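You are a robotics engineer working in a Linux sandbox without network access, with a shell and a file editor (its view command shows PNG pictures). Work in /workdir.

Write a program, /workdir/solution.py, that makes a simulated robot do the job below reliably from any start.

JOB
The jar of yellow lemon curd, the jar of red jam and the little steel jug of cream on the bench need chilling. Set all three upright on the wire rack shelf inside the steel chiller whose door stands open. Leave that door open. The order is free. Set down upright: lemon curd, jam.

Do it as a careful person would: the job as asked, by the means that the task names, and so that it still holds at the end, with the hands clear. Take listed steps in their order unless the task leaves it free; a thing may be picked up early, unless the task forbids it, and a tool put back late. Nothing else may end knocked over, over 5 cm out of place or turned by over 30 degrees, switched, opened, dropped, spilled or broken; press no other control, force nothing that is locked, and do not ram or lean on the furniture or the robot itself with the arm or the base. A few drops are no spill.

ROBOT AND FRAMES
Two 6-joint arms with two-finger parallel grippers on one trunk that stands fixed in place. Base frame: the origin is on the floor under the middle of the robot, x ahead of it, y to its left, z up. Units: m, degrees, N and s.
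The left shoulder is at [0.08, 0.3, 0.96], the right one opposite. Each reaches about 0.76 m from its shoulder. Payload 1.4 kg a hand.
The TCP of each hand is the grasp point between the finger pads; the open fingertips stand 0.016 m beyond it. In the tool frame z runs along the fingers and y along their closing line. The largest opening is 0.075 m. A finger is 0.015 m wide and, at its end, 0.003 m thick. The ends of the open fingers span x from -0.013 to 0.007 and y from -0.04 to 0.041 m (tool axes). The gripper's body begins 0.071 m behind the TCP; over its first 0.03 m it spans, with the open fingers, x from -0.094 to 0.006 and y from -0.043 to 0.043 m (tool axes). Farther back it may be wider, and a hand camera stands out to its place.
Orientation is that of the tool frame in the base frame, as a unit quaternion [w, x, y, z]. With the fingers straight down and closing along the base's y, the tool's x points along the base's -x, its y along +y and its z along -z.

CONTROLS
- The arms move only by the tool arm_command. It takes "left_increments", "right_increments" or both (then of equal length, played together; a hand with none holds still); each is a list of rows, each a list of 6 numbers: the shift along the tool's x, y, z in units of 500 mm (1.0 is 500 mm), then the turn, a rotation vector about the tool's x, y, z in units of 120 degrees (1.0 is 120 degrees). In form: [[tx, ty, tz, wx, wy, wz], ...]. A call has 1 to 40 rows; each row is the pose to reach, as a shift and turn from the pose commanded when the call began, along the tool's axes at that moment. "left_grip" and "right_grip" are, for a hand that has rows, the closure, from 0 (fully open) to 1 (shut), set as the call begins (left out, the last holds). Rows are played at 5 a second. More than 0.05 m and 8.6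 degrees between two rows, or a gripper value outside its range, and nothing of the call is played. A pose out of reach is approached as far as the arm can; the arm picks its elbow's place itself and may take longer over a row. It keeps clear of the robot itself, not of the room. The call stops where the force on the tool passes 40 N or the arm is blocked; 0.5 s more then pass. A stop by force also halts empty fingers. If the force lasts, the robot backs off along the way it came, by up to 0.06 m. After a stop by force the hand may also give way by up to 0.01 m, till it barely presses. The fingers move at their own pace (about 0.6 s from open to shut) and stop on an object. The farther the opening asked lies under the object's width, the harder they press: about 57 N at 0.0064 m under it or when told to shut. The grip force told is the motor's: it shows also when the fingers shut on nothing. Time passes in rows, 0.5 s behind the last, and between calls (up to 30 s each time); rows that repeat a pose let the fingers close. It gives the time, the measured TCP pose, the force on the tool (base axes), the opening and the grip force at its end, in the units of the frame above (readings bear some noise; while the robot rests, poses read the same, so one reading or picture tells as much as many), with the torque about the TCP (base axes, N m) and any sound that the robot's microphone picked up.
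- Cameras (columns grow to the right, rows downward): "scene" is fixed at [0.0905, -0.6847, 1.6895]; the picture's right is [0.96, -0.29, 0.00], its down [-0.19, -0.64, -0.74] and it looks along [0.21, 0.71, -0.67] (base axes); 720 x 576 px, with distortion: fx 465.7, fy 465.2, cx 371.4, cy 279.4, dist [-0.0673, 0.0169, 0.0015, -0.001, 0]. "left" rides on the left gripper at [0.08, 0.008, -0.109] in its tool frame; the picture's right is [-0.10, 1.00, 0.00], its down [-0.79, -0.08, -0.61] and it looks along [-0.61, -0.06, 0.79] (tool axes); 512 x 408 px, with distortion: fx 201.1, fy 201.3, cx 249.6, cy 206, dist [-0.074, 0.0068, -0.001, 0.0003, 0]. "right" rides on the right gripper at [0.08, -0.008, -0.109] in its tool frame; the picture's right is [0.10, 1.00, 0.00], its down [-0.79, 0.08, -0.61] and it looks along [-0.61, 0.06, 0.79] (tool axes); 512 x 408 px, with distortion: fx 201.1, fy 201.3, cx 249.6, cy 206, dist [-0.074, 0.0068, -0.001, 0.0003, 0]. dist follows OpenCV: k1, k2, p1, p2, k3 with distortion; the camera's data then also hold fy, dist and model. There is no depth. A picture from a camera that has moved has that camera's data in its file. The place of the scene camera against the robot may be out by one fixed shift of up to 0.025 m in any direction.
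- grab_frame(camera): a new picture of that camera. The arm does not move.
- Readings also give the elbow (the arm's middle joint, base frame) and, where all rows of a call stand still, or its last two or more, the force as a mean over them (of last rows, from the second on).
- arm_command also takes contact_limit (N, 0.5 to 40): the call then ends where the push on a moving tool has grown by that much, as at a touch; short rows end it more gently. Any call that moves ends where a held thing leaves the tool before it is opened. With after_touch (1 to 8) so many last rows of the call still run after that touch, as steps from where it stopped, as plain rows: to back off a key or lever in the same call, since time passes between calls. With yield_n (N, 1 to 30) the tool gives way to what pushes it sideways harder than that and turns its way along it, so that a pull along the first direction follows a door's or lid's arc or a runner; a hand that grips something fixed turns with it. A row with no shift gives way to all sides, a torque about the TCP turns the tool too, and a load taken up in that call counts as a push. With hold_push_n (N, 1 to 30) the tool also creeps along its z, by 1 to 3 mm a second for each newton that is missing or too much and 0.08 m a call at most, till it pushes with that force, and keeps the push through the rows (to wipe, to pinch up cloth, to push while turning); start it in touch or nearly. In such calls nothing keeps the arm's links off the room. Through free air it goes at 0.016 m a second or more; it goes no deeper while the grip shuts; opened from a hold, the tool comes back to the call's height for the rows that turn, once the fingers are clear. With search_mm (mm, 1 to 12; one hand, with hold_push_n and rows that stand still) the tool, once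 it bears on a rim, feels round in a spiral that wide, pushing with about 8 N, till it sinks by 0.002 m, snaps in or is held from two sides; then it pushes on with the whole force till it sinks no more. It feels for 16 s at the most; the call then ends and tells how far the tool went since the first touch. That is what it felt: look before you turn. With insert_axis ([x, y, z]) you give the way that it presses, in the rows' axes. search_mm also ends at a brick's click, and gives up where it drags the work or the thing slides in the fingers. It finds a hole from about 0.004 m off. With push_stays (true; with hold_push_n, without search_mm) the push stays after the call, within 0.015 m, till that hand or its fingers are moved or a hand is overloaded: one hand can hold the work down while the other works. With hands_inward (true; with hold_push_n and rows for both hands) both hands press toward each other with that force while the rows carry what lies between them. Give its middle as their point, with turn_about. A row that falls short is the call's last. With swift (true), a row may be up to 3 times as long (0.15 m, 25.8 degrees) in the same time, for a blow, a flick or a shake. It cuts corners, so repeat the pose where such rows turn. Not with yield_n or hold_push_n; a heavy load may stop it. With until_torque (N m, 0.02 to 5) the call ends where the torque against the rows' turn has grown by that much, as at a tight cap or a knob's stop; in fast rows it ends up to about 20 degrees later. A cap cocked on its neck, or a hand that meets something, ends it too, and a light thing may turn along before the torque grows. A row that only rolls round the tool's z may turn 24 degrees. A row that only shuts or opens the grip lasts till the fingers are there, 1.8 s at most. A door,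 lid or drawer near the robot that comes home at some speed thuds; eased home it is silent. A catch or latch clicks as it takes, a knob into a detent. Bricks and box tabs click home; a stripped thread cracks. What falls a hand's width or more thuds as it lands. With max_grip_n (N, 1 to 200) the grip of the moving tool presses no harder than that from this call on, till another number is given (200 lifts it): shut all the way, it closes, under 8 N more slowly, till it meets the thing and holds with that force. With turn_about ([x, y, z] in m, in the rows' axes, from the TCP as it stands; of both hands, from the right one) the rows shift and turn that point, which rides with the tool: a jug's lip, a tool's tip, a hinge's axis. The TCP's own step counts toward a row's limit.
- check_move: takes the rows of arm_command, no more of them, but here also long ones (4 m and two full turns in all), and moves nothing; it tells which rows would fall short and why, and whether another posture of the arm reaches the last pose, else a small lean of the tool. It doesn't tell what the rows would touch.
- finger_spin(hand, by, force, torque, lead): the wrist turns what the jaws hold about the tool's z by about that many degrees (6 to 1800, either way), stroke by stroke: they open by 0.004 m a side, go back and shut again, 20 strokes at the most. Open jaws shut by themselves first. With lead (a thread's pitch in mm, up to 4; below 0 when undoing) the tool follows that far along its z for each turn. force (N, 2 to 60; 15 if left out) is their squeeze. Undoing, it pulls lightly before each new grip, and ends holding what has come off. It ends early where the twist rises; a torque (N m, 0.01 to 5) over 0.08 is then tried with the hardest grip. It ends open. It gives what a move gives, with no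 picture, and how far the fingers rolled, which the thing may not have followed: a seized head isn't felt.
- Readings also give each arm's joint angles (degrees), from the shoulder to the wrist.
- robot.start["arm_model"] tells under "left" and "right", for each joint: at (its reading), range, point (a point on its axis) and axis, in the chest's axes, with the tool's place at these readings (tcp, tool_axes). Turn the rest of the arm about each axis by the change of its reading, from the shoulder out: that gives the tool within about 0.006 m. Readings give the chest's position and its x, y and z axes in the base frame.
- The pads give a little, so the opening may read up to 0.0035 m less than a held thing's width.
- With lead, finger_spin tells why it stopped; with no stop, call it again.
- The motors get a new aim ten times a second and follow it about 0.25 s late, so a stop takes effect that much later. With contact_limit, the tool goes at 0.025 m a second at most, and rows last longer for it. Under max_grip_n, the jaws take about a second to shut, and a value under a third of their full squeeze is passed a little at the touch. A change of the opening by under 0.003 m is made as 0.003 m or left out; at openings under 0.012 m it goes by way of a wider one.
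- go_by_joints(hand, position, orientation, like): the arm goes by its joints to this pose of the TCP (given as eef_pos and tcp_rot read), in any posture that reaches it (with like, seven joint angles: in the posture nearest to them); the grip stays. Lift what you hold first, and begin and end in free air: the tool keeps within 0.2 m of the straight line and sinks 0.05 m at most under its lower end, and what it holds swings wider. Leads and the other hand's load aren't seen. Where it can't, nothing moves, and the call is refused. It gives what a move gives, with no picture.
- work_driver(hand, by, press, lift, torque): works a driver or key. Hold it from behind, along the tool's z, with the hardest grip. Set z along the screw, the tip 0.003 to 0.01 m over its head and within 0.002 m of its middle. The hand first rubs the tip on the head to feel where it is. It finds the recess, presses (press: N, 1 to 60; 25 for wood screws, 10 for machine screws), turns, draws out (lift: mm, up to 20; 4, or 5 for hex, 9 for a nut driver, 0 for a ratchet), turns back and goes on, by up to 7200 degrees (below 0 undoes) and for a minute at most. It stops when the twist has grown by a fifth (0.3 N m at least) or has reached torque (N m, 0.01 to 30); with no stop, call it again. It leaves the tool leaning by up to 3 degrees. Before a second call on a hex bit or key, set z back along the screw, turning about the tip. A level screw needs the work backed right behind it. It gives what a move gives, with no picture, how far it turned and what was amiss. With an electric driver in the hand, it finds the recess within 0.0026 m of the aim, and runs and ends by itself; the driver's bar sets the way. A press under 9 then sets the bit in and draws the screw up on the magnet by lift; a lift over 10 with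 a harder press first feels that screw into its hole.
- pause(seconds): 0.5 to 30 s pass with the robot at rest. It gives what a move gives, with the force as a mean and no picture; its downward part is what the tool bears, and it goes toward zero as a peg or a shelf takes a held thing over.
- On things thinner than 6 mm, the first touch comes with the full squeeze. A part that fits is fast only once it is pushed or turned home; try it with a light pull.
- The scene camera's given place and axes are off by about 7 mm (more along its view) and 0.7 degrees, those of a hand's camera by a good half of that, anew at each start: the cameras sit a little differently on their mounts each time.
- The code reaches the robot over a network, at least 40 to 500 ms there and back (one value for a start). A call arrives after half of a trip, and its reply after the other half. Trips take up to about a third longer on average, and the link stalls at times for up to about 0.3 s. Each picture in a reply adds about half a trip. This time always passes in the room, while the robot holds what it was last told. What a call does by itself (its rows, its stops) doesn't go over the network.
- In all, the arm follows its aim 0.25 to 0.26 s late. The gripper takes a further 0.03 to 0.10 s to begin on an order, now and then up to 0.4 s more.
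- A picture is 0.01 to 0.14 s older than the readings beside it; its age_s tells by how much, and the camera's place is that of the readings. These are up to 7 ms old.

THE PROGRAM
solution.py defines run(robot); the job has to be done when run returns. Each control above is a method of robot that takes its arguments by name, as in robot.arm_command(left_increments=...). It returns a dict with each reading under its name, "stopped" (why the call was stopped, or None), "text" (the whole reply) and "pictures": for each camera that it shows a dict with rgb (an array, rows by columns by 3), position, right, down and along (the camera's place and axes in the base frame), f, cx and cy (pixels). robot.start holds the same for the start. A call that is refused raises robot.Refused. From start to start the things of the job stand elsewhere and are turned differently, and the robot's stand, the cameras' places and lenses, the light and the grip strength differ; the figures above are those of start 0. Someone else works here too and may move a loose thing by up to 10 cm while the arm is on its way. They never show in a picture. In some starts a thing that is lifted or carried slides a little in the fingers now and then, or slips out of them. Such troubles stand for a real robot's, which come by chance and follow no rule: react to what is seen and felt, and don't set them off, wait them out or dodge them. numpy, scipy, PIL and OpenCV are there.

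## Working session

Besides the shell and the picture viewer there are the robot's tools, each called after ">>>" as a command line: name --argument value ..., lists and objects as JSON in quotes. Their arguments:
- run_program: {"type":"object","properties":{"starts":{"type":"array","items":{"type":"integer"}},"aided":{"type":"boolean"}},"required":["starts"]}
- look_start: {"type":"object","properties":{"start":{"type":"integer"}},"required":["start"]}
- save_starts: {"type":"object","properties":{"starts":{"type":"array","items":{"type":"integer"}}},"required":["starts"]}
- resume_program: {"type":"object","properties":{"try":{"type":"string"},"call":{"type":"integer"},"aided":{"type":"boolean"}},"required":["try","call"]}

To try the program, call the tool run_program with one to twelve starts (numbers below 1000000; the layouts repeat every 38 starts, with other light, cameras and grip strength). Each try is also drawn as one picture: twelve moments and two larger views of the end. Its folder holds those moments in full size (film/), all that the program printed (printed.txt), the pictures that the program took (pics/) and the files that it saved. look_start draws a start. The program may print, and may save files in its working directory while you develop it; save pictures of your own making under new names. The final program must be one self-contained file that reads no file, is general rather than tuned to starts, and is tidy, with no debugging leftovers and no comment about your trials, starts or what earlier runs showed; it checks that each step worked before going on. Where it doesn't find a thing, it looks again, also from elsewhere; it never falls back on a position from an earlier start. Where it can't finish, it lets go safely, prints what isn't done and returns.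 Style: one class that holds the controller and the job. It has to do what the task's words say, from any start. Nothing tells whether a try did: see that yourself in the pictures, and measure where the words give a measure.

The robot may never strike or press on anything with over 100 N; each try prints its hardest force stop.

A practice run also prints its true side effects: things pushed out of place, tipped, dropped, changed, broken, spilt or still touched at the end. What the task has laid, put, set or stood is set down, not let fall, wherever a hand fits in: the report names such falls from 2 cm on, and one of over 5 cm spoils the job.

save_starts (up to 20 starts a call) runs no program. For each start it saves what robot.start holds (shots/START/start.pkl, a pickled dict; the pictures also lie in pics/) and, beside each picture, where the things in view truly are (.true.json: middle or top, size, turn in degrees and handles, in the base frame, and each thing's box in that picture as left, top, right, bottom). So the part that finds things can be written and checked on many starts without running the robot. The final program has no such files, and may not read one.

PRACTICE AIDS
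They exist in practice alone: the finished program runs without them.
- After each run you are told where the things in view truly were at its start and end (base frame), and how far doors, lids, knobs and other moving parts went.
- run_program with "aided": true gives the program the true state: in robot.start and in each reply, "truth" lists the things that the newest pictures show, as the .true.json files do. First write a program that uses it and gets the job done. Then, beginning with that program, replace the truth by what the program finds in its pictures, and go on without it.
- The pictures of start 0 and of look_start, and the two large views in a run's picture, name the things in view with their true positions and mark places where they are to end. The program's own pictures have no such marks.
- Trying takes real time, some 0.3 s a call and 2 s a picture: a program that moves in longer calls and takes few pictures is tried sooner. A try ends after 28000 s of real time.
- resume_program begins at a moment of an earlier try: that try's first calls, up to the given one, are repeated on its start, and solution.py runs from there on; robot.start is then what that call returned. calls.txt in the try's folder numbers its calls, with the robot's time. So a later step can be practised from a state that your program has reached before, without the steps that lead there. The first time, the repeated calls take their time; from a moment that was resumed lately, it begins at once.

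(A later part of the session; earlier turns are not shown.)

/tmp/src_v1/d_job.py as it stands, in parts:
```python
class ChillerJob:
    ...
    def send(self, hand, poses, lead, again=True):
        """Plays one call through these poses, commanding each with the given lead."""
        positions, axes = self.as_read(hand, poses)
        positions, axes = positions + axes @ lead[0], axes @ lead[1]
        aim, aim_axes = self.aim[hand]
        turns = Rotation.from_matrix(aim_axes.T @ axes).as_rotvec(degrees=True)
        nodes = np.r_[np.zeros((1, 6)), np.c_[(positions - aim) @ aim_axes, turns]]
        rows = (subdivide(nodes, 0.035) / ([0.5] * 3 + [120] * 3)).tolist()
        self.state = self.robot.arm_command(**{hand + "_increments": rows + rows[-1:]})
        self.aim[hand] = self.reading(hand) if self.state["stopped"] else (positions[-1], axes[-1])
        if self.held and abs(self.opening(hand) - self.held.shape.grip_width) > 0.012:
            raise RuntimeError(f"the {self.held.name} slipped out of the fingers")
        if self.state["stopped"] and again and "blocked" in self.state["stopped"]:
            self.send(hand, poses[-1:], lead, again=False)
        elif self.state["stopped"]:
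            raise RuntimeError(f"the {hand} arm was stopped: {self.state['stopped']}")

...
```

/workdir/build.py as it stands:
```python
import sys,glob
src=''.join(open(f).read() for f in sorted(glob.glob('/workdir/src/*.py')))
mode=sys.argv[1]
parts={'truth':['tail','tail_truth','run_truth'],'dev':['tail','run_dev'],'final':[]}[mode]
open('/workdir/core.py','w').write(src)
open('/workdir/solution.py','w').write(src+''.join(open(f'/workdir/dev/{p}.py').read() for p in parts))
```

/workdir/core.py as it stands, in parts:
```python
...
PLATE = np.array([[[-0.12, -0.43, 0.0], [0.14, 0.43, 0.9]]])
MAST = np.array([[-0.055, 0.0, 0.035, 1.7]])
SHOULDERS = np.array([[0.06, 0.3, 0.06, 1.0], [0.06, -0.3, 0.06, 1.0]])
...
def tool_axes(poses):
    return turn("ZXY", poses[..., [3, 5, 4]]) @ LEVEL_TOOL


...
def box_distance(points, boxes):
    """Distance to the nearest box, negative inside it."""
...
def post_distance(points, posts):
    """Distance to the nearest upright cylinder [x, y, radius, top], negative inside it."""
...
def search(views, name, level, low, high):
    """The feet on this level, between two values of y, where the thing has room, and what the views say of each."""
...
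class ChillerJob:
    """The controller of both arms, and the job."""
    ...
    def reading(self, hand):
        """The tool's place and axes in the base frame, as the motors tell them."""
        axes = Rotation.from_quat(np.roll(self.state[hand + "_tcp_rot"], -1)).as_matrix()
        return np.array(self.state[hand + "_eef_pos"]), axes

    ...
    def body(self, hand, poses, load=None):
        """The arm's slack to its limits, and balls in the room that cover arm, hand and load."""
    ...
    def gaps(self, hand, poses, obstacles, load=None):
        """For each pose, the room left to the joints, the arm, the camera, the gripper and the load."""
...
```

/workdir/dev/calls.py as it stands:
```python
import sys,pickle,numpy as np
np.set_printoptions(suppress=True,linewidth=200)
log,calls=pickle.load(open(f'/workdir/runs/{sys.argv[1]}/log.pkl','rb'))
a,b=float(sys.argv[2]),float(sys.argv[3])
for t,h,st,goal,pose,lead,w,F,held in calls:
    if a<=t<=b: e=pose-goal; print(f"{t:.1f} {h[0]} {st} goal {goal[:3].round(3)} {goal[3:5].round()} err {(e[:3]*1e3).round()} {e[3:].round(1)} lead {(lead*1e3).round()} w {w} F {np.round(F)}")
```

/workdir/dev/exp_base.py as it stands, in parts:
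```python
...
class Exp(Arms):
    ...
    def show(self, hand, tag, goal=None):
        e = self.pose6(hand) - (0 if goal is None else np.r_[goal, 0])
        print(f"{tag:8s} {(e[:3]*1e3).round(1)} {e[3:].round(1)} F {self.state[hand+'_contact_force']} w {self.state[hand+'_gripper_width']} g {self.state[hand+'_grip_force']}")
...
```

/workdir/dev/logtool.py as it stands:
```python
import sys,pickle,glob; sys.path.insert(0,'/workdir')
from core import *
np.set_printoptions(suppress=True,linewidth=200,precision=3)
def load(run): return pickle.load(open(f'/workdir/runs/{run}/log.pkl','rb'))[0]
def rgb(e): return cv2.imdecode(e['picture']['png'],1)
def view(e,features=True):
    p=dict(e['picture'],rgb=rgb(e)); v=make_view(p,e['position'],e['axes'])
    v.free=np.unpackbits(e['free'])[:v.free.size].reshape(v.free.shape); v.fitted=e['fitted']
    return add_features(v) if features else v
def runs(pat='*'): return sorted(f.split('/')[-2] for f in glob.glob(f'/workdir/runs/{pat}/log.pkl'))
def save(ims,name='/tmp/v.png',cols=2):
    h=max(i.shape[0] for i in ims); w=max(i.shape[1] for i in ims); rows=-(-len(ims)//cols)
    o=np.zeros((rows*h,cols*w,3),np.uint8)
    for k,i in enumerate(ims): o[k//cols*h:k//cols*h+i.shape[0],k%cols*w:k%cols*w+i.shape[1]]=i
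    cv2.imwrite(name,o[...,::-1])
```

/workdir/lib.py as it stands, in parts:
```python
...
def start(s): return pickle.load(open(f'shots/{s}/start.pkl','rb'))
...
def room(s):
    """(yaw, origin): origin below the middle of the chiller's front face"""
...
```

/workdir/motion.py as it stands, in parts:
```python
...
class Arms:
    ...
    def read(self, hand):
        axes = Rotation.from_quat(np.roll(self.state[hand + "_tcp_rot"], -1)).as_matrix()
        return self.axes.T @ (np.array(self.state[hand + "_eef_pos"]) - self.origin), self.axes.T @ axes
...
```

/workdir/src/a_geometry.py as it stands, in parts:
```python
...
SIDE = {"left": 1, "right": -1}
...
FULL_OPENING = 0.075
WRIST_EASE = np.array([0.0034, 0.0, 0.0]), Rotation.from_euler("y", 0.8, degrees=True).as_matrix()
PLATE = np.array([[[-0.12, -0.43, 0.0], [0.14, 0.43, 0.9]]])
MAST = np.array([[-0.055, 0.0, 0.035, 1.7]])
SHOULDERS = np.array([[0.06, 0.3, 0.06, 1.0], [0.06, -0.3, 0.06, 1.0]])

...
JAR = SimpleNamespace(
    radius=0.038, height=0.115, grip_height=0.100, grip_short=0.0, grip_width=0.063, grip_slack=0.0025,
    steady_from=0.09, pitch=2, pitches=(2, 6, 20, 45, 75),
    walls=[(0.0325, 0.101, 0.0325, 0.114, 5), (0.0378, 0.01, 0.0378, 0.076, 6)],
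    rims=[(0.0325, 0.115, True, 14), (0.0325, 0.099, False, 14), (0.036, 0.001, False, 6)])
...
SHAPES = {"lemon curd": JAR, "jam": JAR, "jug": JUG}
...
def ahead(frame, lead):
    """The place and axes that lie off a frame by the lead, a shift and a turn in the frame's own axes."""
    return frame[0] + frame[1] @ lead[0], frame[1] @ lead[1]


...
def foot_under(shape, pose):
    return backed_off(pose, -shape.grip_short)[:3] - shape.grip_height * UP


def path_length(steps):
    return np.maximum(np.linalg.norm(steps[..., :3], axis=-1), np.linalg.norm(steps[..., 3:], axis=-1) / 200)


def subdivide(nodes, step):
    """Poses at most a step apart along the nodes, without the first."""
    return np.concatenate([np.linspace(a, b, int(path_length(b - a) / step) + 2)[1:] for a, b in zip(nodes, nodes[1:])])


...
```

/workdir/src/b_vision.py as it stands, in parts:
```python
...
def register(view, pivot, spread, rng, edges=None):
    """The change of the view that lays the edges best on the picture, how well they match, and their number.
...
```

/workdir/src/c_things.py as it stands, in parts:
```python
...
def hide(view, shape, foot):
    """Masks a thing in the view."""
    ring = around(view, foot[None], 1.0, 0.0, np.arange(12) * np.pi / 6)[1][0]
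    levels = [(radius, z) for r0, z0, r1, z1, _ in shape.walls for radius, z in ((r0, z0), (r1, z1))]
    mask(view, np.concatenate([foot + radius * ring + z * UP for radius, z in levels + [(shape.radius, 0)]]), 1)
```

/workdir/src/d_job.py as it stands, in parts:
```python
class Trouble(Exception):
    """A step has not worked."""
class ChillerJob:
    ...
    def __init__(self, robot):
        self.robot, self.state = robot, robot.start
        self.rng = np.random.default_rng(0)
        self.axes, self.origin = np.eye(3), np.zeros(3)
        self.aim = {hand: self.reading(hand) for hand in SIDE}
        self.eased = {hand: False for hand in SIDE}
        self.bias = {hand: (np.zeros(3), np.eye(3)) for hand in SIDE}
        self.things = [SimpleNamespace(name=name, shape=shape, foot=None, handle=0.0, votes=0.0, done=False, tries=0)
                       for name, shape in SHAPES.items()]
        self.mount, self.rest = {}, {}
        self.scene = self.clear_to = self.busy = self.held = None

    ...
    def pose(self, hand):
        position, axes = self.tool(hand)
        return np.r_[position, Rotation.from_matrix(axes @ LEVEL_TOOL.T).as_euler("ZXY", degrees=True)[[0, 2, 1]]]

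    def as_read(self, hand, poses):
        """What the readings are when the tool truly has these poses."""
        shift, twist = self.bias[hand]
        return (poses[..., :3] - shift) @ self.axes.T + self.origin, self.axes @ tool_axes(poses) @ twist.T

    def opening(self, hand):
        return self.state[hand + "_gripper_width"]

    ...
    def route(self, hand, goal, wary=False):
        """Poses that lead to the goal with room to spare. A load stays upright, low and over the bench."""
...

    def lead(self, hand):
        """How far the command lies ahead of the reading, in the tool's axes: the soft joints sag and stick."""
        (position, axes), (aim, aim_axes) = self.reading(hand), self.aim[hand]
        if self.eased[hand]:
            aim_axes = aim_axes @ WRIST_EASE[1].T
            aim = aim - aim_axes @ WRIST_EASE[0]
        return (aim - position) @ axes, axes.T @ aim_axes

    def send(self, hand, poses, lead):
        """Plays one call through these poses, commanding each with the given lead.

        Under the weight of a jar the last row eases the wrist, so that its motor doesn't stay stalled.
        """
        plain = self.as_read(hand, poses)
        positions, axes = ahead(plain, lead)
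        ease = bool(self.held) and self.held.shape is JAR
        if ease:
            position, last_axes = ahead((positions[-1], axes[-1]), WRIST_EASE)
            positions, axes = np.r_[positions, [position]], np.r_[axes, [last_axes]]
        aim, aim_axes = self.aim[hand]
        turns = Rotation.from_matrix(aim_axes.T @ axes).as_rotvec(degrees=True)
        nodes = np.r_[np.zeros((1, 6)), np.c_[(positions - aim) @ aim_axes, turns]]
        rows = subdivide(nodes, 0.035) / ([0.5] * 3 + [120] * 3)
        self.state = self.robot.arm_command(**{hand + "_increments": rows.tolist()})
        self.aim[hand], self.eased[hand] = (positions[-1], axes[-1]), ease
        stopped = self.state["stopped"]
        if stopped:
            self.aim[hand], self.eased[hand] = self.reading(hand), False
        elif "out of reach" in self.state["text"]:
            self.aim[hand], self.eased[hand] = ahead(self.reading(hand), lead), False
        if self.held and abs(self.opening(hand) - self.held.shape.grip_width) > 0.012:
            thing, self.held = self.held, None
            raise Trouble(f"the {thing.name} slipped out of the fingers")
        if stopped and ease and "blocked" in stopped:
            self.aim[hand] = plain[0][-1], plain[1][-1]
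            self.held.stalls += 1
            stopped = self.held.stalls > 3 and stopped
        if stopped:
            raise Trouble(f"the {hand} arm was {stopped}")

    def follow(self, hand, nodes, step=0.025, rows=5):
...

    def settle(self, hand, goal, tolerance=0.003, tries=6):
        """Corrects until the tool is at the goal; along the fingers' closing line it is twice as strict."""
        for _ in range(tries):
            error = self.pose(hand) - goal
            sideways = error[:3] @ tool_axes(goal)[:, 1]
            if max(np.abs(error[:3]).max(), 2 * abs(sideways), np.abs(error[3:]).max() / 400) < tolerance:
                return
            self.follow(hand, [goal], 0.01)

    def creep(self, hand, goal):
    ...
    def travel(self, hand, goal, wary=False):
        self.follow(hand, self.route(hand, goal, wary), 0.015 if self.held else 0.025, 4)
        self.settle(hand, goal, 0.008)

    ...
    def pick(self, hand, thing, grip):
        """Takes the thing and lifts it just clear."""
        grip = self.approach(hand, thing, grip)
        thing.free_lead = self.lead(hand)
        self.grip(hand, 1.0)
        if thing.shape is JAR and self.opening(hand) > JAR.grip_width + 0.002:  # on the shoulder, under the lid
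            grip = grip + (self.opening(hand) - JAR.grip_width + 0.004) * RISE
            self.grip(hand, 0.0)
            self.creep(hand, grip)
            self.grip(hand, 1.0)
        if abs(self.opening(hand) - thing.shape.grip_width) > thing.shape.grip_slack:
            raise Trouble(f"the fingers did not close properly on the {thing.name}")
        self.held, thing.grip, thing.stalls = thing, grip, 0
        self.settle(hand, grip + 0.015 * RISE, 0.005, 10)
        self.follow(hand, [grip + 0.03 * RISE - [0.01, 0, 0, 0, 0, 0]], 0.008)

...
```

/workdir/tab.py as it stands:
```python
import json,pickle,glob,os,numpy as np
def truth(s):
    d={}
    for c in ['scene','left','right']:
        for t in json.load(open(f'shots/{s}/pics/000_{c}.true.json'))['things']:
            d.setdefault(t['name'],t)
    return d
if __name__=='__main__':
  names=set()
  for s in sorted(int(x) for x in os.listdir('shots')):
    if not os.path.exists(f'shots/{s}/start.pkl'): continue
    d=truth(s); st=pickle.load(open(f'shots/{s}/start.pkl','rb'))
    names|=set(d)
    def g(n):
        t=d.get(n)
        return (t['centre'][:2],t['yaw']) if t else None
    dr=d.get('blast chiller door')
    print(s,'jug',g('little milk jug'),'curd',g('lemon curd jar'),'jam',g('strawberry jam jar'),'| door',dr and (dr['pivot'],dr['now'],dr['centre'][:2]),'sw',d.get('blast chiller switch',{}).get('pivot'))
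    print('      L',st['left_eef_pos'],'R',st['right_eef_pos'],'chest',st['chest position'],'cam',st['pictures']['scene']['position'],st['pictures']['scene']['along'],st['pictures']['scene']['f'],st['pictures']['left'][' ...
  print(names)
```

```bash
cd /workdir && cat > /tmp/an5.py <<'E'
import sys,pickle,numpy as np
np.set_printoptions(suppress=True,linewidth=200,precision=1)
rec=pickle.load(open(f'/workdir/runs/{sys.argv[1]}/rec.pkl','rb'))
for r in rec[int(sys.argv[2]):int(sys.argv[3])]:
    print(r['tag'],'cmd-before',r['cmd']-r['qb'],'lag after',r['cmd']-r['qa'],'%.1f'%r['dt'],'STOP' if r['stopped'] else '')
print(rec[0]['text'][-600:])
E
python /tmp/an5.py 025_start1 0 22
```

```text
sync cmd-before [0. 0. 0. 0. 0. 0.] lag after [-0.  -3.5 -2.6 -7.3  0.2  0.2] 1.0 
sync cmd-before [0. 0. 0. 0. 0. 0.] lag after [ 0.1 -3.3 -2.4 -7.6  0.   0. ] 1.0 
sync cmd-before [0. 0. 0. 0. 0. 0.] lag after [ 0.  -3.3 -2.6 -7.9  0.3  0. ] 1.0 
sync cmd-before [0. 0. 0. 0. 0. 0.] lag after [-0.1 -2.7 -1.5 -6.8  0.1  0.1] 0.9 
sync cmd-before [0. 0. 0. 0. 0. 0.] lag after [-0.  -3.  -2.  -7.7  0.1  0. ] 1.0 
sync cmd-before [0. 0. 0. 0. 0. 0.] lag after [ 0.1 -3.2 -2.5 -7.9  0.1 -0.1] 0.9 
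sync cmd-before [0. 0. 0. 0. 0. 0.] lag after [-0.  -2.6 -1.5 -6.5  0.2 -0.2] 1.0 
plain cmd-before [-0.  -2.9 -2.  -8.   0.2 -0.2] lag after [  0.1  -4.4  -3.  -14.    0.3   0.1] 1.9 STOP
sync cmd-before [0. 0. 0. 0. 0. 0.] lag after [ 0.1 -3.6 -2.4 -7.7  0.3 -0.1] 1.0 
plain cmd-before [ 0.1 -3.9 -2.9 -9.2  0.3 -0.1] lag after [  0.1  -4.9  -3.8 -14.    0.2   0.1] 1.9 STOP
sync cmd-before [0. 0. 0. 0. 0. 0.] lag after [-0.  -3.6 -2.3 -7.7  0.2 -0.1] 1.0 
plain cmd-before [-0.  -3.9 -2.8 -9.2  0.2 -0.1] lag after [  0.1  -4.8  -3.7 -14.2   0.4   0.2] 1.8 STOP
sync cmd-before [0. 0. 0. 0. 0. 0.] lag after [-0.1 -3.5 -2.4 -7.5  0.4  0.1] 1.0 
plain cmd-before [-0.1 -3.8 -2.9 -9.   0.4  0.1] lag after [  0.   -4.8  -3.7 -14.    0.2   0.2] 1.8 STOP
sync cmd-before [0. 0. 0. 0. 0. 0.] lag after [ 0.1 -3.8 -2.6 -7.4 -0.   0. ] 1.0 
plain cmd-before [ 0.1 -4.1 -3.1 -8.9 -0.   0. ] lag after [  0.1  -4.9  -3.5 -14.5   0.4   0.2] 1.8 STOP
sync cmd-before [0. 0. 0. 0. 0. 0.] lag after [ 0.1 -3.6 -2.3 -7.9  0.3  0.2] 1.0 
plain cmd-before [ 0.1 -3.9 -2.8 -9.4  0.3  0.2] lag after [ -0.   -4.9  -3.7 -14.4   0.5   0.2] 1.9 STOP
sync cmd-before [0. 0. 0. 0. 0. 0.] lag after [ 0.1 -3.7 -2.2 -7.8  0.2  0.1] 1.0 
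touch cmd-before [ 0.1 -4.  -2.7 -9.3  0.2  0.1] lag after [ -0.1  -4.7  -3.5 -14.4   0.5   0.2] 1.8 STOP
sync cmd-before [0. 0. 0. 0. 0. 0.] lag after [ 0.  -3.5 -2.6 -7.4  0.4  0. ] 1.0 
touch cmd-before [ 0.  -3.8 -3.1 -8.9  0.4  0. ] lag after [ -0.   -4.6  -4.  -14.    0.4   0.1] 1.9 STOP
, 0.08]
left_gripper_width: 0.0633
left_grip_force: 55.8
left_joint angles: [50.6, 24.6, 0.0, 94.7, -26.2, 106.7, 7.7]
left_elbow: [0.1431, 0.1999, 1.2]
right_eef_pos: [0.2342, -0.2652, 1.0764]
right_tcp_rot: [0.418, -0.228, 0.872, 0.113]
right_contact_force: [0.9, -1.6, -0.3]
right_wrist_torque: [-0.01, -0.01, 0.07]
right_gripper_width: 0.075
right_grip_force: 0.0
right_joint angles: [-10.7, -48.5, 0.0, 120.3, 64.7, 59.5, -27.6]
right_elbow: [-0.1148, -0.267, 1.1349]
chest position: [0.0002, 0.0001, 0.9601]
chest axes: [[1.0, 0.0, -0.0001], [0.0, 1.0, 0.0], [0.0001, 0.0, 1.0]]
stops so far: 2
```

```bash
cd /workdir
awk '$1>=140 && $1<=215' runs/022_start4/log.txt | cut -c1-250 | awk '!/TEXT/ || n++<3' | head -30; python dev/calls.py 022_start4 168 182 | cut -c1-150; python - <<'E'
import lib,numpy as np
print(lib.room(4))
E
```

```text
142 #14 look approach left True (-2 -0 -1) [1.  0.8 0.5]
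142 close lemon curd (-4 -94 1)  
144 grip 0.0 0.0749 [ -0.146   0.069   1.006 -25.442   7.648   0.703]
150 TEXT withdraw  [-0.18   0.084  1.012] ["left hand ou(row 1: the arm would meet the robot's body; short by 0.004 "]
151 TEXT withdraw  [-0.179  0.084  1.011] ["left hand ou(row 1: the arm would meet the robot's body; short by 0.012 "]
152 TEXT step_clear  [-0.179  0.084  1.011] ["left hand ou(row 1: the arm would meet the robot's body; short by 0.011 "]
153 #15 look survey left True (1 2 1) [-0.  -0.1  0.2]
153 #16 look survey right True (0 -0 -0) [ 0.  -0.1  0. ]
153 survey lemon curd (-1 1 1)  
153 survey jam (-1 0 1)  
153 survey jug (3 -2 0) handle -2 
153 PLAN lemon curd l 0.08 (-63 129) h6 p6 -> rack (125) h0
153 route shift left (41 19 21 26) [[-0.13, 0.08, 1.14, -15.48, 30.48, 0.11], [-0.18, 0.11, 1.08, 0.03, 33.3, 0.06], [-0.19, 0.12, 1.06, 6.0, 35.0, 0.0]]
195 #18 look survey left True (1 -0 -1) [-0.1 -0.2  0.1]
195 #19 look survey right True (-0 -0 0) [-0.  0.  0.]
195 survey lemon curd (-1 0 1)  
195 survey jam (-1 -1 1)  
195 survey jug (-0 -0 0) handle -2 
195 PLAN lemon curd l 0.07 (-63 128) h6 p6 -> rack (125) h0
195 route approach left (25 25 22 28) [[-0.15, 0.07, 1.05, -19.92, 8.15, 0.31], [-0.1, 0.1, 1.12, -7.96, 2.04, 0.16], [-0.15, 0.12, 1.01, 6.0, 6.0, 0.0]]
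206 #21 look approach left True (0 -1 0) [ 0.4  0.3 -1.4]
206 close lemon curd (0 2 3)  
209 #22 look approach left True (1 -1 0) [ 0.1 -0.1 -0.3]
209 close lemon curd (1 1 2)  
213 #23 look approach left True (-1 -0 -2) [-0.3  0.4  0. ]
213 close lemon curd (1 -1 2)  
168.6 l shift goal [-0.182  0.093  1.024] [-19.  14.] err [  3.  -7. -11.] [-7.3 -6.3 -0. ] lead [-3. -0. -1.] w 0.0749 F [-0. -2. -0.]
169.5 l shift goal [-0.185  0.099  1.035] [-11.  20.] err [  7. -13. -22.] [-14.5 -12.5   0.2] lead [-3. -0. -1.] w 0.0749 F [ 1. -1. -2.]
170.4 l shift goal [-0.188  0.105  1.043] [-6. 25.] err [  9. -19. -30.] [-20.3 -17.5   0.2] lead [-3. -0. -1.] w 0.0749 F [ 0. -3. -2.]
171.3 l shift goal [-0.191  0.11   1.052] [ 0. 30.] err [ 12. -24. -39.] [-26.1 -22.5   0.3] lead [-3. -0. -1.] w 0.0749 F [-1. -2. -2.]
172.1 l shift goal [-0.193  0.115  1.061] [ 6. 35.] err [ 15. -29. -48.] [-31.9 -27.5   0.3] lead [-3. -0. -1.] w 0.0749 F [ 0. -2. -2.]
173.2 l shift goal [-0.182  0.093  1.024] [-19.  14.] err [  3.  -7. -11.] [-7.2 -6.2  0.1] lead [-3. -0. -1.] w 0.0749 F [ 1. -1. -1.]
174.2 l shift goal [-0.185  0.099  1.035] [-11.  20.] err [  7. -13. -22.] [-14.4 -12.5   0.2] lead [-3. -0. -1.] w 0.0749 F [-1. -1. -1.]
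175.1 l shift goal [-0.188  0.105  1.043] [-6. 25.] err [  9. -19. -30.] [-20.3 -17.5   0.3] lead [-3. -0. -1.] w 0.0749 F [ 0. -2. -2.]
176.0 l shift goal [-0.191  0.11   1.052] [ 0. 30.] err [ 12. -24. -39.] [-26.2 -22.5   0.3] lead [-3. -0. -1.] w 0.0749 F [-0. -1. -2.]
176.9 l shift goal [-0.193  0.115  1.061] [ 6. 35.] err [ 15. -29. -48.] [-31.9 -27.5   0.3] lead [-3. -0. -1.] w 0.0749 F [ 0. -0. -2.]
177.9 l shift goal [-0.182  0.093  1.024] [-19.  14.] err [  3.  -7. -11.] [-7.2 -6.2  0.1] lead [-3. -0. -1.] w 0.0749 F [ 1. -2. -2.]
178.8 l shift goal [-0.185  0.099  1.035] [-11.  20.] err [  7. -13. -21.] [-14.5 -12.5   0.2] lead [-3. -0. -1.] w 0.0749 F [ 0. -1. -2.]
179.7 l shift goal [-0.188  0.105  1.043] [-6. 25.] err [  9. -19. -30.] [-20.3 -17.5   0.2] lead [-3. -0. -1.] w 0.0749 F [ 0. -2. -1.]
180.5 l shift goal [-0.191  0.11   1.052] [ 0. 30.] err [ 12. -24. -39.] [-26.3 -22.6   0.3] lead [-3. -0. -1.] w 0.0749 F [ 0. -2. -2.]
181.5 l shift goal [-0.193  0.115  1.061] [ 6. 35.] err [ 15. -29. -47.] [-31.9 -27.5   0.3] lead [-3. -0. -1.] w 0.0749 F [ 0. -1. -2.]
(np.float64(0.0), array([0.43, 0.19, 0.  ]))
```

View /workdir/runs/022_start4/film.png

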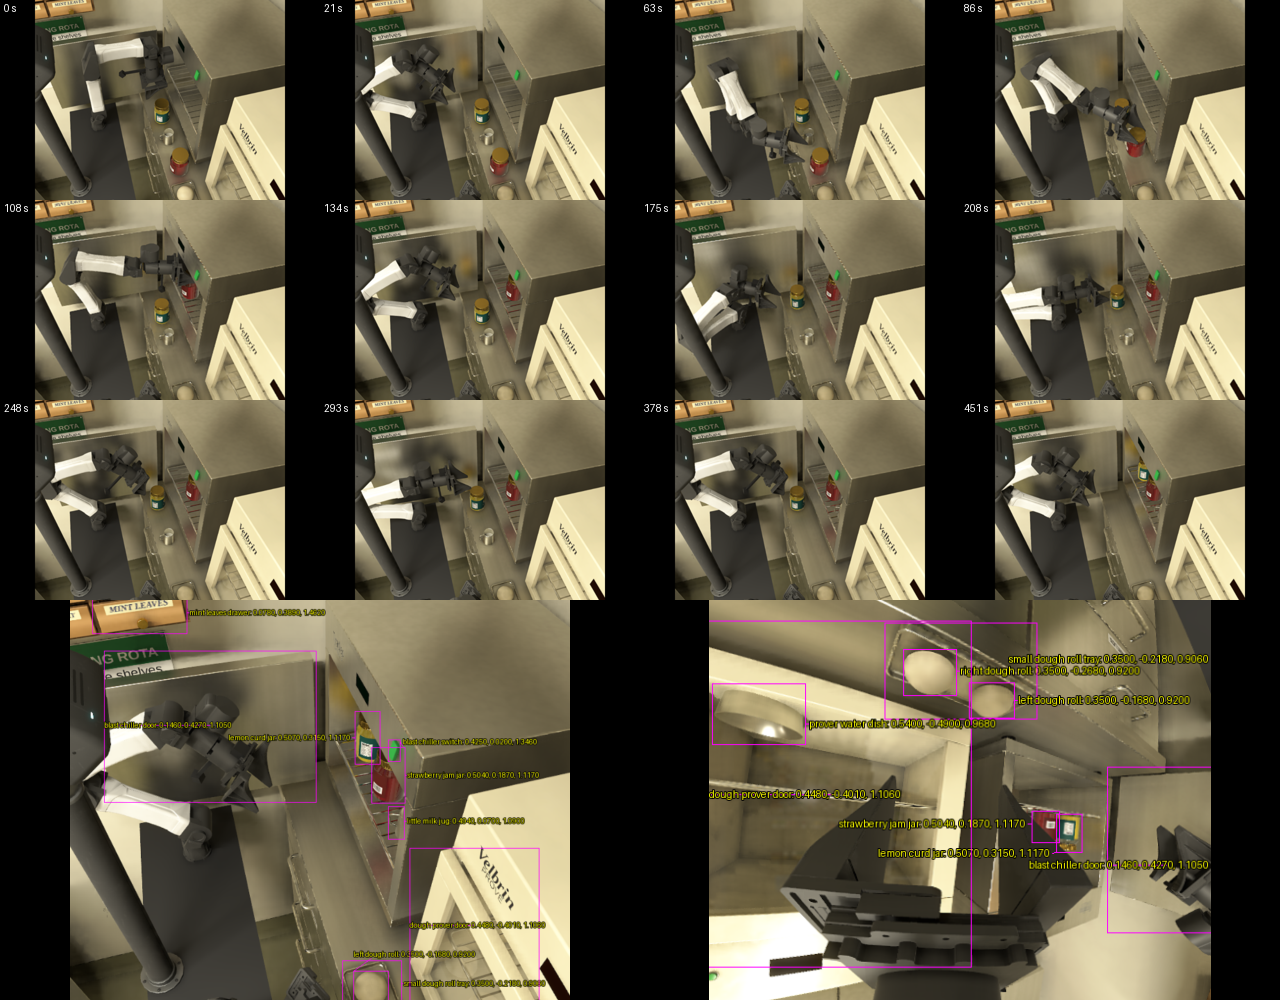

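```bash
cd /workdir && cat > dev/exp6.py <<'E'


import pickle
def run(robot):
    np.set_printoptions(suppress=True, linewidth=200)
    job = ChillerJob(robot); rng=np.random.default_rng(0); rec=[]
    hand='left'; aim,ax=job.reading(hand)
    n=40000
    swing=rng.uniform(-100,30,n); reach=rng.uniform(0.1,0.36,n)
    P=np.c_[0.06+reach*np.cos(np.radians(swing)),0.3+reach*np.sin(np.radians(swing)),rng.uniform(0.93,1.2,n),np.clip(swing+rng.uniform(-70,70,n),-100,60),rng.uniform(0,50,n),np.zeros(n)]
    job.obst=(np.array([[[5,5,5],[6,6,6.]]]),[])
    g=job.gaps(hand,P,job.obst)
    ok=(g[:,0]>0.005)&(g[:,1:].min(1)>-0.015)&(g[:,1:].min(1)<0.06)
    P=P[ok][:600]; g=g[ok][:600]; print(ok.sum())
    for p,gg in zip(P,g):
        out=p.copy(); d=(p[:2]-[0.06,0.3]); out[:2]+=0.1*d/np.linalg.norm(d); out[2]+=0.05
        mid=np.r_[0.4,0.3,1.15,0,45,0]
        rows=[]
        for q in (mid,out,p):
            R=tool_axes(q); rows.append(np.r_[(q[:3]-aim)@ax/0.5, Rotation.from_matrix(ax.T@R).as_rotvec(degrees=True)/120].tolist())
        try: r=robot.check_move(left_increments=rows); rec.append((p,gg,r['text']))
        except robot.Refused as e: rec.append((p,gg,'REFUSED '+str(e)))
    pickle.dump(rec,open('rec.pkl','wb')); print(r.keys())
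E
cat core.py dev/exp6.py > solution.py
```

```text
(no output)
```

>>> run_program --starts '[1]'

```text
start 1: the program ran to its end; ended at 144 s after 600 calls; force stops 0; side effects: none; picture: runs/026_start1/film.png
truly, at the start (base frame, m): little milk jug middle [0.508, -0.013, 0.93], turned 41.0 degrees; lemon curd jar middle [0.51, 0.17, 0.957], turned 59.0 degrees; strawberry jam jar middle [0.544, -0.117, 0.957], turned 165.0 degrees; small dough roll tray middle [0.5, -0.293, 0.906], turned -90.0 degrees; right dough roll middle [0.5, -0.343, 0.92], turned 90.0 degrees; left dough roll middle [0.5, -0.243, 0.92], turned 90.0 degrees; spare lids drawer middle [0.624, 0.33, 0.711], slid to 0.0 (shut 0.0, open 0.42); blast chiller door middle [0.296, 0.569, 1.105], turned to 90.0 degrees (shut 0.0, open 100.0); dough prover door middle [0.598, -0.251, 1.106], turned to 0.0 degrees (shut 0.0, open 100.0); water jug middle [0.536, -0.597, 0.965], turned -130.0 degrees; prover water dish middle [0.69, -0.34, 0.968], turned 90.0 degrees; bulk cupboard left door middle [0.478, -0.208, 0.501], turned to 0.0 degrees (shut 0.0, open 100.0)
truly, at the end (base frame, m): little milk jug middle [0.508, -0.013, 0.93], turned 41.0 degrees; lemon curd jar middle [0.51, 0.17, 0.957], turned 59.0 degrees; strawberry jam jar middle [0.544, -0.117, 0.957], turned 165.0 degrees; small dough roll tray middle [0.5, -0.293, 0.906], turned -90.0 degrees; right dough roll middle [0.5, -0.343, 0.92], turned 90.0 degrees; left dough roll middle [0.5, -0.243, 0.92], turned 90.0 degrees; spare lids drawer middle [0.624, 0.33, 0.711], slid to 0.0 (shut 0.0, open 0.42); blast chiller door middle [0.296, 0.569, 1.105], turned to 90.0 degrees (shut 0.0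, open 100.0); dough prover door middle [0.598, -0.251, 1.106], turned to 0.0 degrees (shut 0.0, open 100.0); water jug middle [0.536, -0.597, 0.965], turned -130.0 degrees; prover water dish middle [0.69, -0.34, 0.968], turned 90.0 degrees; bulk cupboard left door middle [0.478, -0.208, 0.501], turned to 0.0 degrees (shut 0.0, open 100.0)
truly, parts that move: spare lids drawer slides from 0 (shut) to 420 (open) mm: 0 at the start, 0 to 0 on the way, 0 at the end; blast chiller door turns from 0 (shut) to 100 (open) degrees: 90 at the start, 90 to 90 on the way, 90 at the end; dough prover door turns from 0 (shut) to 100 (open) degrees: 0 at the start, 0 to 0 on the way, 0 at the end; bulk cupboard left door turns from 0 (shut) to 100 (open) degrees: 0 at the start, 0 to 0 on the way, 0 at the end
9685
dict_keys(['stopped', 'text', 'every row is in reach', 'pictures'])
```

```bash
cd /workdir && cat > /tmp/an6.py <<'E'
import sys,pickle,re,collections; sys.path.insert(0,'/workdir')
from core import *
np.set_printoptions(suppress=True,linewidth=200,precision=3)
rec=pickle.load(open('/workdir/runs/026_start1/rec.pkl','rb'))
c=collections.Counter(re.sub(r'[-\d.]+ (m|deg)','N',t)[:260] for p,g,t in rec)
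for k,v in c.most_common(12): print(v,repr(k))
E
python /tmp/an6.py
```

```text
498 'every row is in reach'
40 "left hand would fall short: row 2, 3 (row 2: the arm would meet the robot's body; short by N and Nrees; another posture of the arm reaches the last pose)"
12 "left hand would fall short: row 2 (row 2: the arm would meet the robot's body; short by N and Nrees; another posture of the arm reaches the last pose)"
3 "left hand would fall short: row 3 (row 3: the arm would meet the robot's body; short by N and Nrees; no clear posture reaches the last pose from here; it does with the tool turned by [2.0, 9.0, -12.0] degrees about the base axes)"
2 'left hand would fall short: row 2 (row 2: joint 4 at its end (1 is at the shoulder); short by N and Nrees; another posture of the arm reaches the last pose)'
1 "left hand would fall short: row 2, 3 (row 2: the arm would meet the robot's body; short by N and Nrees; no clear posture reaches the last pose from here; it does with the tool turned by [3.0, 16.0, -25.0] degrees about the base axes)"
1 "left hand would fall short: row 2, 3 (row 2: the arm would meet the robot's body; short by N and Nrees; no clear posture reaches the last pose from here)"
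1 "left hand would fall short: row 2, 3 (row 2: the arm would meet the robot's body; short by N and Nrees; no clear posture reaches the last pose from here; it does with the tool turned by [-2.0, 2.0, -15.0] degrees about the base axes)"
1 "left hand would fall short: row 3 (row 3: the arm would meet the robot's body; short by N and Nrees; no clear posture reaches the last pose from here; it does with the tool turned by [-5.0, 5.0, -13.0] degrees about the base axes)"
1 "left hand would fall short: row 3 (row 3: the arm would meet the robot's body; short by N and Nrees; no clear posture reaches the last pose from here; it does with the tool turned by [2.0, 10.0, -11.0] degrees about the base axes)"
1 "left hand would fall short: row 3 (row 3: the arm would meet the robot's body; short by N and Nrees; no clear posture reaches the last pose from here; it does with the tool turned by [5.0, 14.0, 0.0] degrees about the base axes)"
1 "left hand would fall short: row 3 (row 3: the arm would meet the robot's body; short by N and Nrees; no clear posture reaches the last pose from here; it does with the tool turned by [-4.0, 5.0, -13.0] degrees about the base axes)"
```

```bash
cd /workdir && cat > /tmp/an7.py <<'E'
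import sys,pickle,re,collections; sys.path.insert(0,'/workdir')
from core import *
np.set_printoptions(suppress=True,linewidth=200,precision=3)
rec=pickle.load(open('/workdir/runs/026_start1/rec.pkl','rb'))
import lib
job=ChillerJob(SimpleNamespace(start=lib.start(1)))
P=np.array([r[0] for r in rec]); T=[r[2] for r in rec]
ok=np.array([t.startswith('every') or 'row 2 (' in t for t in T]); bad=np.array(['row 3 (row 3: the arm would meet' in t for t in T])
slack,C,rad=job.body('left',P)
pl=box_distance(C,PLATE)-rad; sh=post_distance(C,SHOULDERS)-rad; ma=post_distance(C,MAST)-rad
up=(np.linalg.norm(C[:,8:,None]-C[:,None,:3],axis=-1)-rad[8:,None]-rad[:3]).min(-1)
F=np.c_[pl[:,3:].min(1),sh[:,8:12].min(1),sh[:,12:16].min(1),sh[:,16:].min(1),ma.min(1),up[:,1:].min(1)]*1e3
print('plate, sh-wrist, sh-cam, sh-grip, mast, upper'); print('ok quantiles',np.percentile(F[ok],[0,2,10],axis=0).round())
for i in np.where(bad)[0]: print(P[i],F[i].round(),re.search(r'short by [\d.]+',T[i])[0])
q=np.array([[0.252,0.276,1.012,-25.4,7.6,0.7]]); slack,C,rad=job.body('left',q)
pl=box_distance(C,PLATE)-rad; sh=post_distance(C,SHOULDERS)-rad; print(pl.min(),sh[:,8:12].min(),sh[:,12:16].min(),C[0,15])
E
python /tmp/an7.py
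```

```text
plate, sh-wrist, sh-cam, sh-grip, mast, upper
ok quantiles [[-14.  -7. -11.   1.  -2.  -0.]
 [-11.  13.  -4.  20.  16.  20.]
 [  9.  44.  10.  40.  38.  52.]]
[  0.2274   0.1911   0.9804 -47.9789  27.8537   0.    ] [ 38.  92.  -6.  59. 237.  68.] short by 0.012
[   0.0453    0.181     1.007  -100.       43.3214    0.    ] [ 96. 155.   5.  48. 134. -11.] short by 0.017
[  0.2625   0.1993   0.9342 -18.7727  36.6208   0.    ] [ 15.  67.  -3.  59. 233.  79.] short by 0.005
[  0.2131   0.1576   0.9998 -51.1044  27.4456   0.    ] [ 57. 105. -10.  77. 209.  60.] short by 0.012
[   0.012    -0.0415    1.0295 -100.        0.3143    0.    ] [ 21.  41. 144. 101. -15. 115.] short by 0.084
[   0.0525    0.0883    0.9317 -100.       35.5836    0.    ] [ 10.  62. -10.  46.  64.  75.] short by 0.017
[  0.1455   0.1162   0.9671 -75.17    34.9017   0.    ] [ 43.  97. -14.  68. 136.  57.] short by 0.02
[ 0.172   0.281   1.0155 -9.8592 36.2667  0.    ] [ 72. 147.  -5.  46. 229. -17.] short by 0.037
[  0.1693   0.1448   1.0126 -28.1652  12.9253   0.    ] [ 33. 103.   3.  49. 111.  77.] short by 0.005
[  0.1141   0.1653   0.9978 -61.9198  43.6957   0.    ] [ 86. 148.  -3.  53. 136.  -8.] short by 0.024
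[  0.0439  -0.03     1.1972 -90.6793  32.3858   0.    ] [254. 328. 202. 273.   1. 153.] short by 0.048
[   0.0296   -0.0211    0.9736 -100.       38.6919    0.    ] [ 60. 143.  95. 161. -11. 132.] short by 0.076
[ 0.2075  0.3007  0.9829 31.6984 29.4743  0.    ] [ 45.  91.  -7.  17. 195.  49.] short by 0.024
[   0.0441    0.0079    1.0811 -100.       38.132     0.    ] [166. 228. 102. 206.   2. 113.] short by 0.069
[ 0.2718  0.2885  0.964   6.256  30.9355  0.    ] [ 30.  81. -15.  61. 241.  63.] short by 0.02
[   0.0289   -0.0146    0.9576 -100.       24.0844    0.    ] [  6.  64.  91. 102.  -8. 128.] short by 0.092
[  0.1547   0.1996   1.0051 -44.2397  38.352    0.    ] [ 90. 143. -10.  50. 191. -13.] short by 0.035
[  0.1548   0.1926   1.0064 -32.7498  39.0373   0.    ] [ 93. 146.  -7.  48. 166.  12.] short by 0.01
[  0.1757   0.1897   0.9564 -70.045   24.8635   0.    ] [  7.  66.  -1.  12. 176.  60.] short by 0.009
[  0.0816   0.088    0.9743 -88.2311  19.2182   0.    ] [10. 49. -7. 39. 86. 76.] short by 0.016
[  0.1388   0.1358   0.9748 -41.1081  26.7596   0.    ] [ 30.  97. -13.  38. 120.  64.] short by 0.034
[  0.2504   0.201    1.0297 -26.719   12.4336   0.    ] [ 49.  78.  -3.  74. 242.  73.] short by 0.005
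[ 0.1402 -0.0156  0.986  -9.1307 29.6714  0.    ] [ 49. 175. 212. 172.  -7. 181.] short by 0.043
[   0.0414   -0.0337    1.0885 -100.       27.3522    0.    ] [145. 206. 125. 203.   2. 148.] short by 0.011
[  0.1127  -0.0547   1.0664 -30.0507  30.4658   0.    ] [131. 262. 208. 161. -10. 204.] short by 0.097
[ 0.2336  0.2806  0.9667 22.1173 38.9379  0.    ] [ 54. 121.  -5.  42. 219.  58.] short by 0.008
[  0.1288   0.1257   1.0049 -47.3411  10.1383   0.    ] [ 19.  73.  -8.  39. 122.  72.] short by 0.023
[  0.0337  -0.0203   1.1389 -92.7758   1.3816   0.    ] [133. 144. 128. 174.   3. 175.] short by 0.088
[  0.0511  -0.0426   1.1642 -79.9544   6.8308   0.    ] [170. 197. 158. 226.  -1. 185.] short by 0.03
[  0.1753   0.1924   0.952  -12.9793  41.0943   0.    ] [ 44. 104.  -8.  24. 145.  56.] short by 0.022
[ 0.2323  0.264   1.0388 16.7528 11.2693  0.    ] [ 55. 101.  -2.  58. 150.  58.] short by 0.006
[   0.0324   -0.0474    1.1571 -100.       25.9563    0.    ] [210. 270. 174. 229.  -4. 172.] short by 0.043
0.019887964725494384 0.05573047156602788 0.006861948750096481 [0.1368 0.3405 0.9399]
```

```bash
cd /workdir && cp -r src /tmp/src_v2 && python - <<'E'
import re
def sub(path, old, new):
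    s=open(path).read(); assert s.count(old)==1,(old,s.count(old)); open(path,'w').write(s.replace(old,new))
A='src/a_geometry.py'; D='src/d_job.py'
sub(A,'WRIST_EASE = np.array([0.0034, 0.0, 0.0]), Rotation.from_euler("y", 0.8, degrees=True).as_matrix()\n','')
sub(A,'MAST = np.array([[-0.055, 0.0, 0.035, 1.7]])','MAST = np.array([[-0.055, 0.0, 0.04, 1.7]])')
sub(A,'SHOULDERS = np.array([[0.06, 0.3, 0.06, 1.0], [0.06, -0.3, 0.06, 1.0]])','SHOULDERS = np.array([[0.06, 0.3, 0.067, 1.0], [0.06, -0.3, 0.067, 1.0]])')
sub(D,'        self.eased = {hand: False for hand in SIDE}\n','')
s=open(D).read()
a=s.index('    def lead(self, hand):'); b=s.index('    def settle(self')
s=s[:a]+'''    def lead(self, hand):
        """How far the command lies ahead of the reading, in the tool's axes: the soft joints sag and stick."""
        (position, axes), (aim, aim_axes) = self.reading(hand), self.aim[hand]
        return (aim - position) @ axes, axes.T @ aim_axes

    def play_rows(self, hand, positions, axes):
        aim, aim_axes = self.aim[hand]
        turns = Rotation.from_matrix(aim_axes.T @ axes).as_rotvec(degrees=True)
        nodes = np.r_[np.zeros((1, 6)), np.c_[(positions - aim) @ aim_axes, turns]]
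        rows = subdivide(nodes, 0.035) / ([0.5] * 3 + [120] * 3)
        return self.robot.arm_command(**{hand + "_increments": rows.tolist()})

    def step_by_joints(self, hand, positions, axes):
        """A short step with a jar: its weight bends the wrist so far that rows would end as blocked."""
        orientation = np.roll(Rotation.from_matrix(axes[-1]).as_quat(), 1)
        try:
            return self.robot.go_by_joints(hand=hand, position=positions[-1].tolist(), orientation=orientation.tolist(),
                                           like=list(self.state[hand + "_joint angles"]))
        except self.robot.Refused:
            return self.play_rows(hand, positions, axes)

    def send(self, hand, poses, lead):
        """Goes through these poses in one call, commanding each with the given lead."""
        positions, axes = ahead(self.as_read(hand, poses), lead)
        play = self.step_by_joints if self.held and self.held.shape is JAR else self.play_rows
        self.state = play(hand, positions, axes)
        self.aim[hand] = positions[-1], axes[-1]
        stopped, short = self.state["stopped"], "out of reach" in self.state["text"]
        if stopped or short:
            self.aim[hand] = ahead(self.reading(hand), lead)
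        if self.held and abs(self.opening(hand) - self.held.shape.grip_width) > 0.012:
            thing, self.held, self.way_out = self.held, None, []
            if stopped:
                self.aim[hand] = self.reading(hand)
            raise Trouble(f"the {thing.name} slipped out of the fingers")
        if stopped:
            raise Trouble(f"the {hand} arm was {stopped}")
        if short and path_length(self.pose(hand) - poses[-1]) > 0.03:
            raise Trouble(f"the {hand} arm can't go any farther this way")

    def follow(self, hand, nodes, step=0.025, rows=5):
        """Goes through the nodes, and after every few rows takes out the error that the readings show."""
        last = self.pose(hand)
        path = subdivide([last, *nodes], step)
        for part in np.array_split(path, -(-len(path) // rows)):
            fading = np.linspace(1, 0, len(part) + 1)[1:, None]
            self.send(hand, part + (self.pose(hand) - last) * fading, self.lead(hand))
            last = part[-1]
            if np.linalg.norm(self.lead(hand)[0]) > (0.11 if self.held else 0.045):
                raise Trouble(f"something is in the way of the {hand} arm")

'''+s[b:]
open(D,'w').write(s)
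sub(D,'            self.follow(hand, [goal], 0.01)\n','            self.follow(hand, [goal], 0.01, 3)\n')
sub(D,'self.follow(hand, self.route(hand, goal, wary), 0.015 if self.held else 0.025, 4)','self.follow(hand, self.route(hand, goal, wary), 0.008 if self.held else 0.025, 4)')
sub(D,'self.aim[hand], self.eased[hand] = self.reading(hand), False','self.aim[hand] = self.reading(hand)')
sub(D,'self.held, thing.grip, thing.stalls = thing, grip, 0','self.held, thing.grip = thing, grip')
sub(D,'        self.mount, self.rest = {}, {}\n','        self.mount, self.rest, self.way_out = {}, {}, []\n')
E
cat > /tmp/ev_reg.py <<'E'
import sys; sys.path.insert(0,'/workdir/dev'); sys.path.insert(0,'/workdir')
from logtool import *
rng=np.random.default_rng(0)
for run in sys.argv[1:]:
  log=load(run)
  for i,e in enumerate(log):
    if e['camera']=='scene': continue
    if e['fitted'] and i%6: continue
    v=view(e,False); h=e['camera']; tcp=e['poses'][h][:3]
    for n,(f,_) in e['belief'].items():
        if f is not None: hide(v,SHAPES[n],foot_under(SHAPES[n],e['poses'][h]) if n==e['held'] else f)
    out=f"{run} #{i} {e['stage']} {e['fitted']}"
    for sp in ((0.002,0.008),(0.005,0.02),(0.01,0.045)):
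        c,m,n=register(v,tcp,np.repeat(sp,3),rng); out+=f' | {m:.2f} {n} {(c[:3]*1e3).round()} {np.degrees(c[3:]).round(1)}'
    print(out)
E
python build.py dev && python /tmp/ev_reg.py 022_start1 | cut -c1-230
```

```text
022_start1 #0 survey True | 0.60 306 [ 1. -0. -0.] [0. 0. 0.] | 0.60 306 [ 2. -1. -3.] [-0.  -0.4  0. ] | 0.60 306 [ 1. -1. -1.] [-0.1 -0.1  0.1]
022_start1 #6 approach True | 0.64 273 [ 0. -0. -0.] [-0.  -0.1 -0. ] | 0.65 276 [ 1. -1. -1.] [ 0.  -0.2  0.1] | 0.64 276 [0. 0. 0.] [0. 0. 0.]
022_start1 #9 put False | 0.18 53 [-1. -0.  1.] [0.  0.  0.1] | 0.19 53 [ 3. -5. -1.] [-0.5 -0.3 -1. ] | 0.56 45 [ 7. -4. -4.] [-4.4  0.9  0. ]
022_start1 #11 survey False | 0.14 251 [-1.  0.  0.] [0.8 0.3 0.1] | 0.21 246 [-7. 10.  2.] [ 2.8 -0.1 -1. ] | 0.58 230 [-9. 14.  5.] [ 5.3 -3.1 -1.8]
022_start1 #12 survey True | 0.54 264 [ 0. -1. -0.] [ 0. -0.  0.] | 0.53 265 [-0. -1.  1.] [0.1 0.2 0. ] | 0.52 264 [ 0.  0. -0.] [ 0.1 -0.  -0. ]
022_start1 #14 approach False | 0.11 197 [-2.  2. -1.] [0.1 0.2 0.4] | 0.41 196 [-7.  6.  2.] [ 5.3 -1.5  0. ] | 0.59 198 [-11.   7.   1.] [ 5.4 -1.9 -0.8]
022_start1 #15 approach False | 0.14 178 [-2.  3. -2.] [0.5 0.1 0.6] | 0.30 163 [-1.  5.  2.] [ 4.8 -0.8  1.5] | 0.54 159 [-11.   6.  -0.] [ 5.3 -1.8 -0.8]
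022_start1 #16 approach False | 0.11 168 [-2.  2. -3.] [0.5 0.  0.6] | 0.35 153 [-2.  6.  1.] [ 4.6 -1.   1.4] | 0.56 147 [-12.   5.  -0.] [ 5.2 -1.5 -0.6]
022_start1 #18 survey True | 0.57 316 [0. 0. 0.] [-0.1  0.  -0.1] | 0.57 316 [ 1. -0. -1.] [-0.2 -0.1 -0. ] | 0.56 316 [ 0. -0. -0.] [-0.1 -0.1  0. ]
022_start1 #24 approach True | 0.63 191 [ 0.  0. -0.] [ 0.1 -0.   0. ] | 0.62 192 [ 0. -0.  0.] [0.1 0.1 0.1] | 0.62 192 [-0. -0.  0.] [0.1 0.2 0. ]
022_start1 #30 survey True | 0.57 269 [ 0. -1. -0.] [-0.   0.   0.1] | 0.56 268 [-0.  1.  1.] [-0.   0.3 -0.1] | 0.56 269 [ 0. -0.  1.] [0.  0.1 0. ]
022_start1 #36 survey True | 0.55 257 [-0. -0.  0.] [0.1 0.  0.1] | 0.55 259 [-0. -0.  0.] [0.1 0.  0. ] | 0.55 259 [-0. -1. -0.] [ 0.1 -0.1  0.2]
022_start1 #42 approach True | 0.63 192 [-0. -0.  0.] [-0.   0.1 -0. ] | 0.62 189 [-0. -0.  0.] [-0.   0.1  0. ] | 0.62 189 [0. 0. 0.] [0. 0. 0.]
022_start1 #54 approach True | 0.62 248 [ 0. -0. -0.] [ 0. -0. -0.] | 0.62 248 [-0. -0.  0.] [ 0.   0.1 -0. ] | 0.62 248 [0. 0. 0.] [0. 0. 0.]
022_start1 #60 approach True | 0.63 231 [ 0. -0. -0.] [-0. -0. -0.] | 0.63 231 [ 0. -0.  0.] [-0. -0. -0.] | 0.62 231 [0. 0. 0.] [0. 0. 0.]
022_start1 #66 survey True | 0.67 267 [ 0.  1. -0.] [-0.1 -0.2 -0.1] | 0.65 269 [ 1.  2. -1.] [ 0.  -0.4 -0.2] | 0.65 269 [-0.  1.  1.] [-0.  -0.  -0.1]
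022_start1 #72 put True | 0.64 94 [-0. -1.  0.] [-0.1  0.2  0. ] | 0.62 96 [-0. -2. -0.] [-0.3  0.   0.2] | 0.63 97 [-0. -1. -0.] [-0.2  0.1  0. ]
022_start1 #78 survey True | 0.55 264 [ 0.  0. -0.] [-0.1  0.  -0. ] | 0.54 264 [ 0. -0. -1.] [-0.1 -0.  -0. ] | 0.54 265 [ 0. -0.  0.] [-0.1  0.1  0. ]
022_start1 #84 shift True | 0.68 114 [-0.  0.  0.] [-0.1  0.2 -0. ] | 0.66 113 [-0. -0.  1.] [-0.   0.2 -0. ] | 0.66 114 [-0. -1.  1.] [-0.1  0.2  0.1]
```

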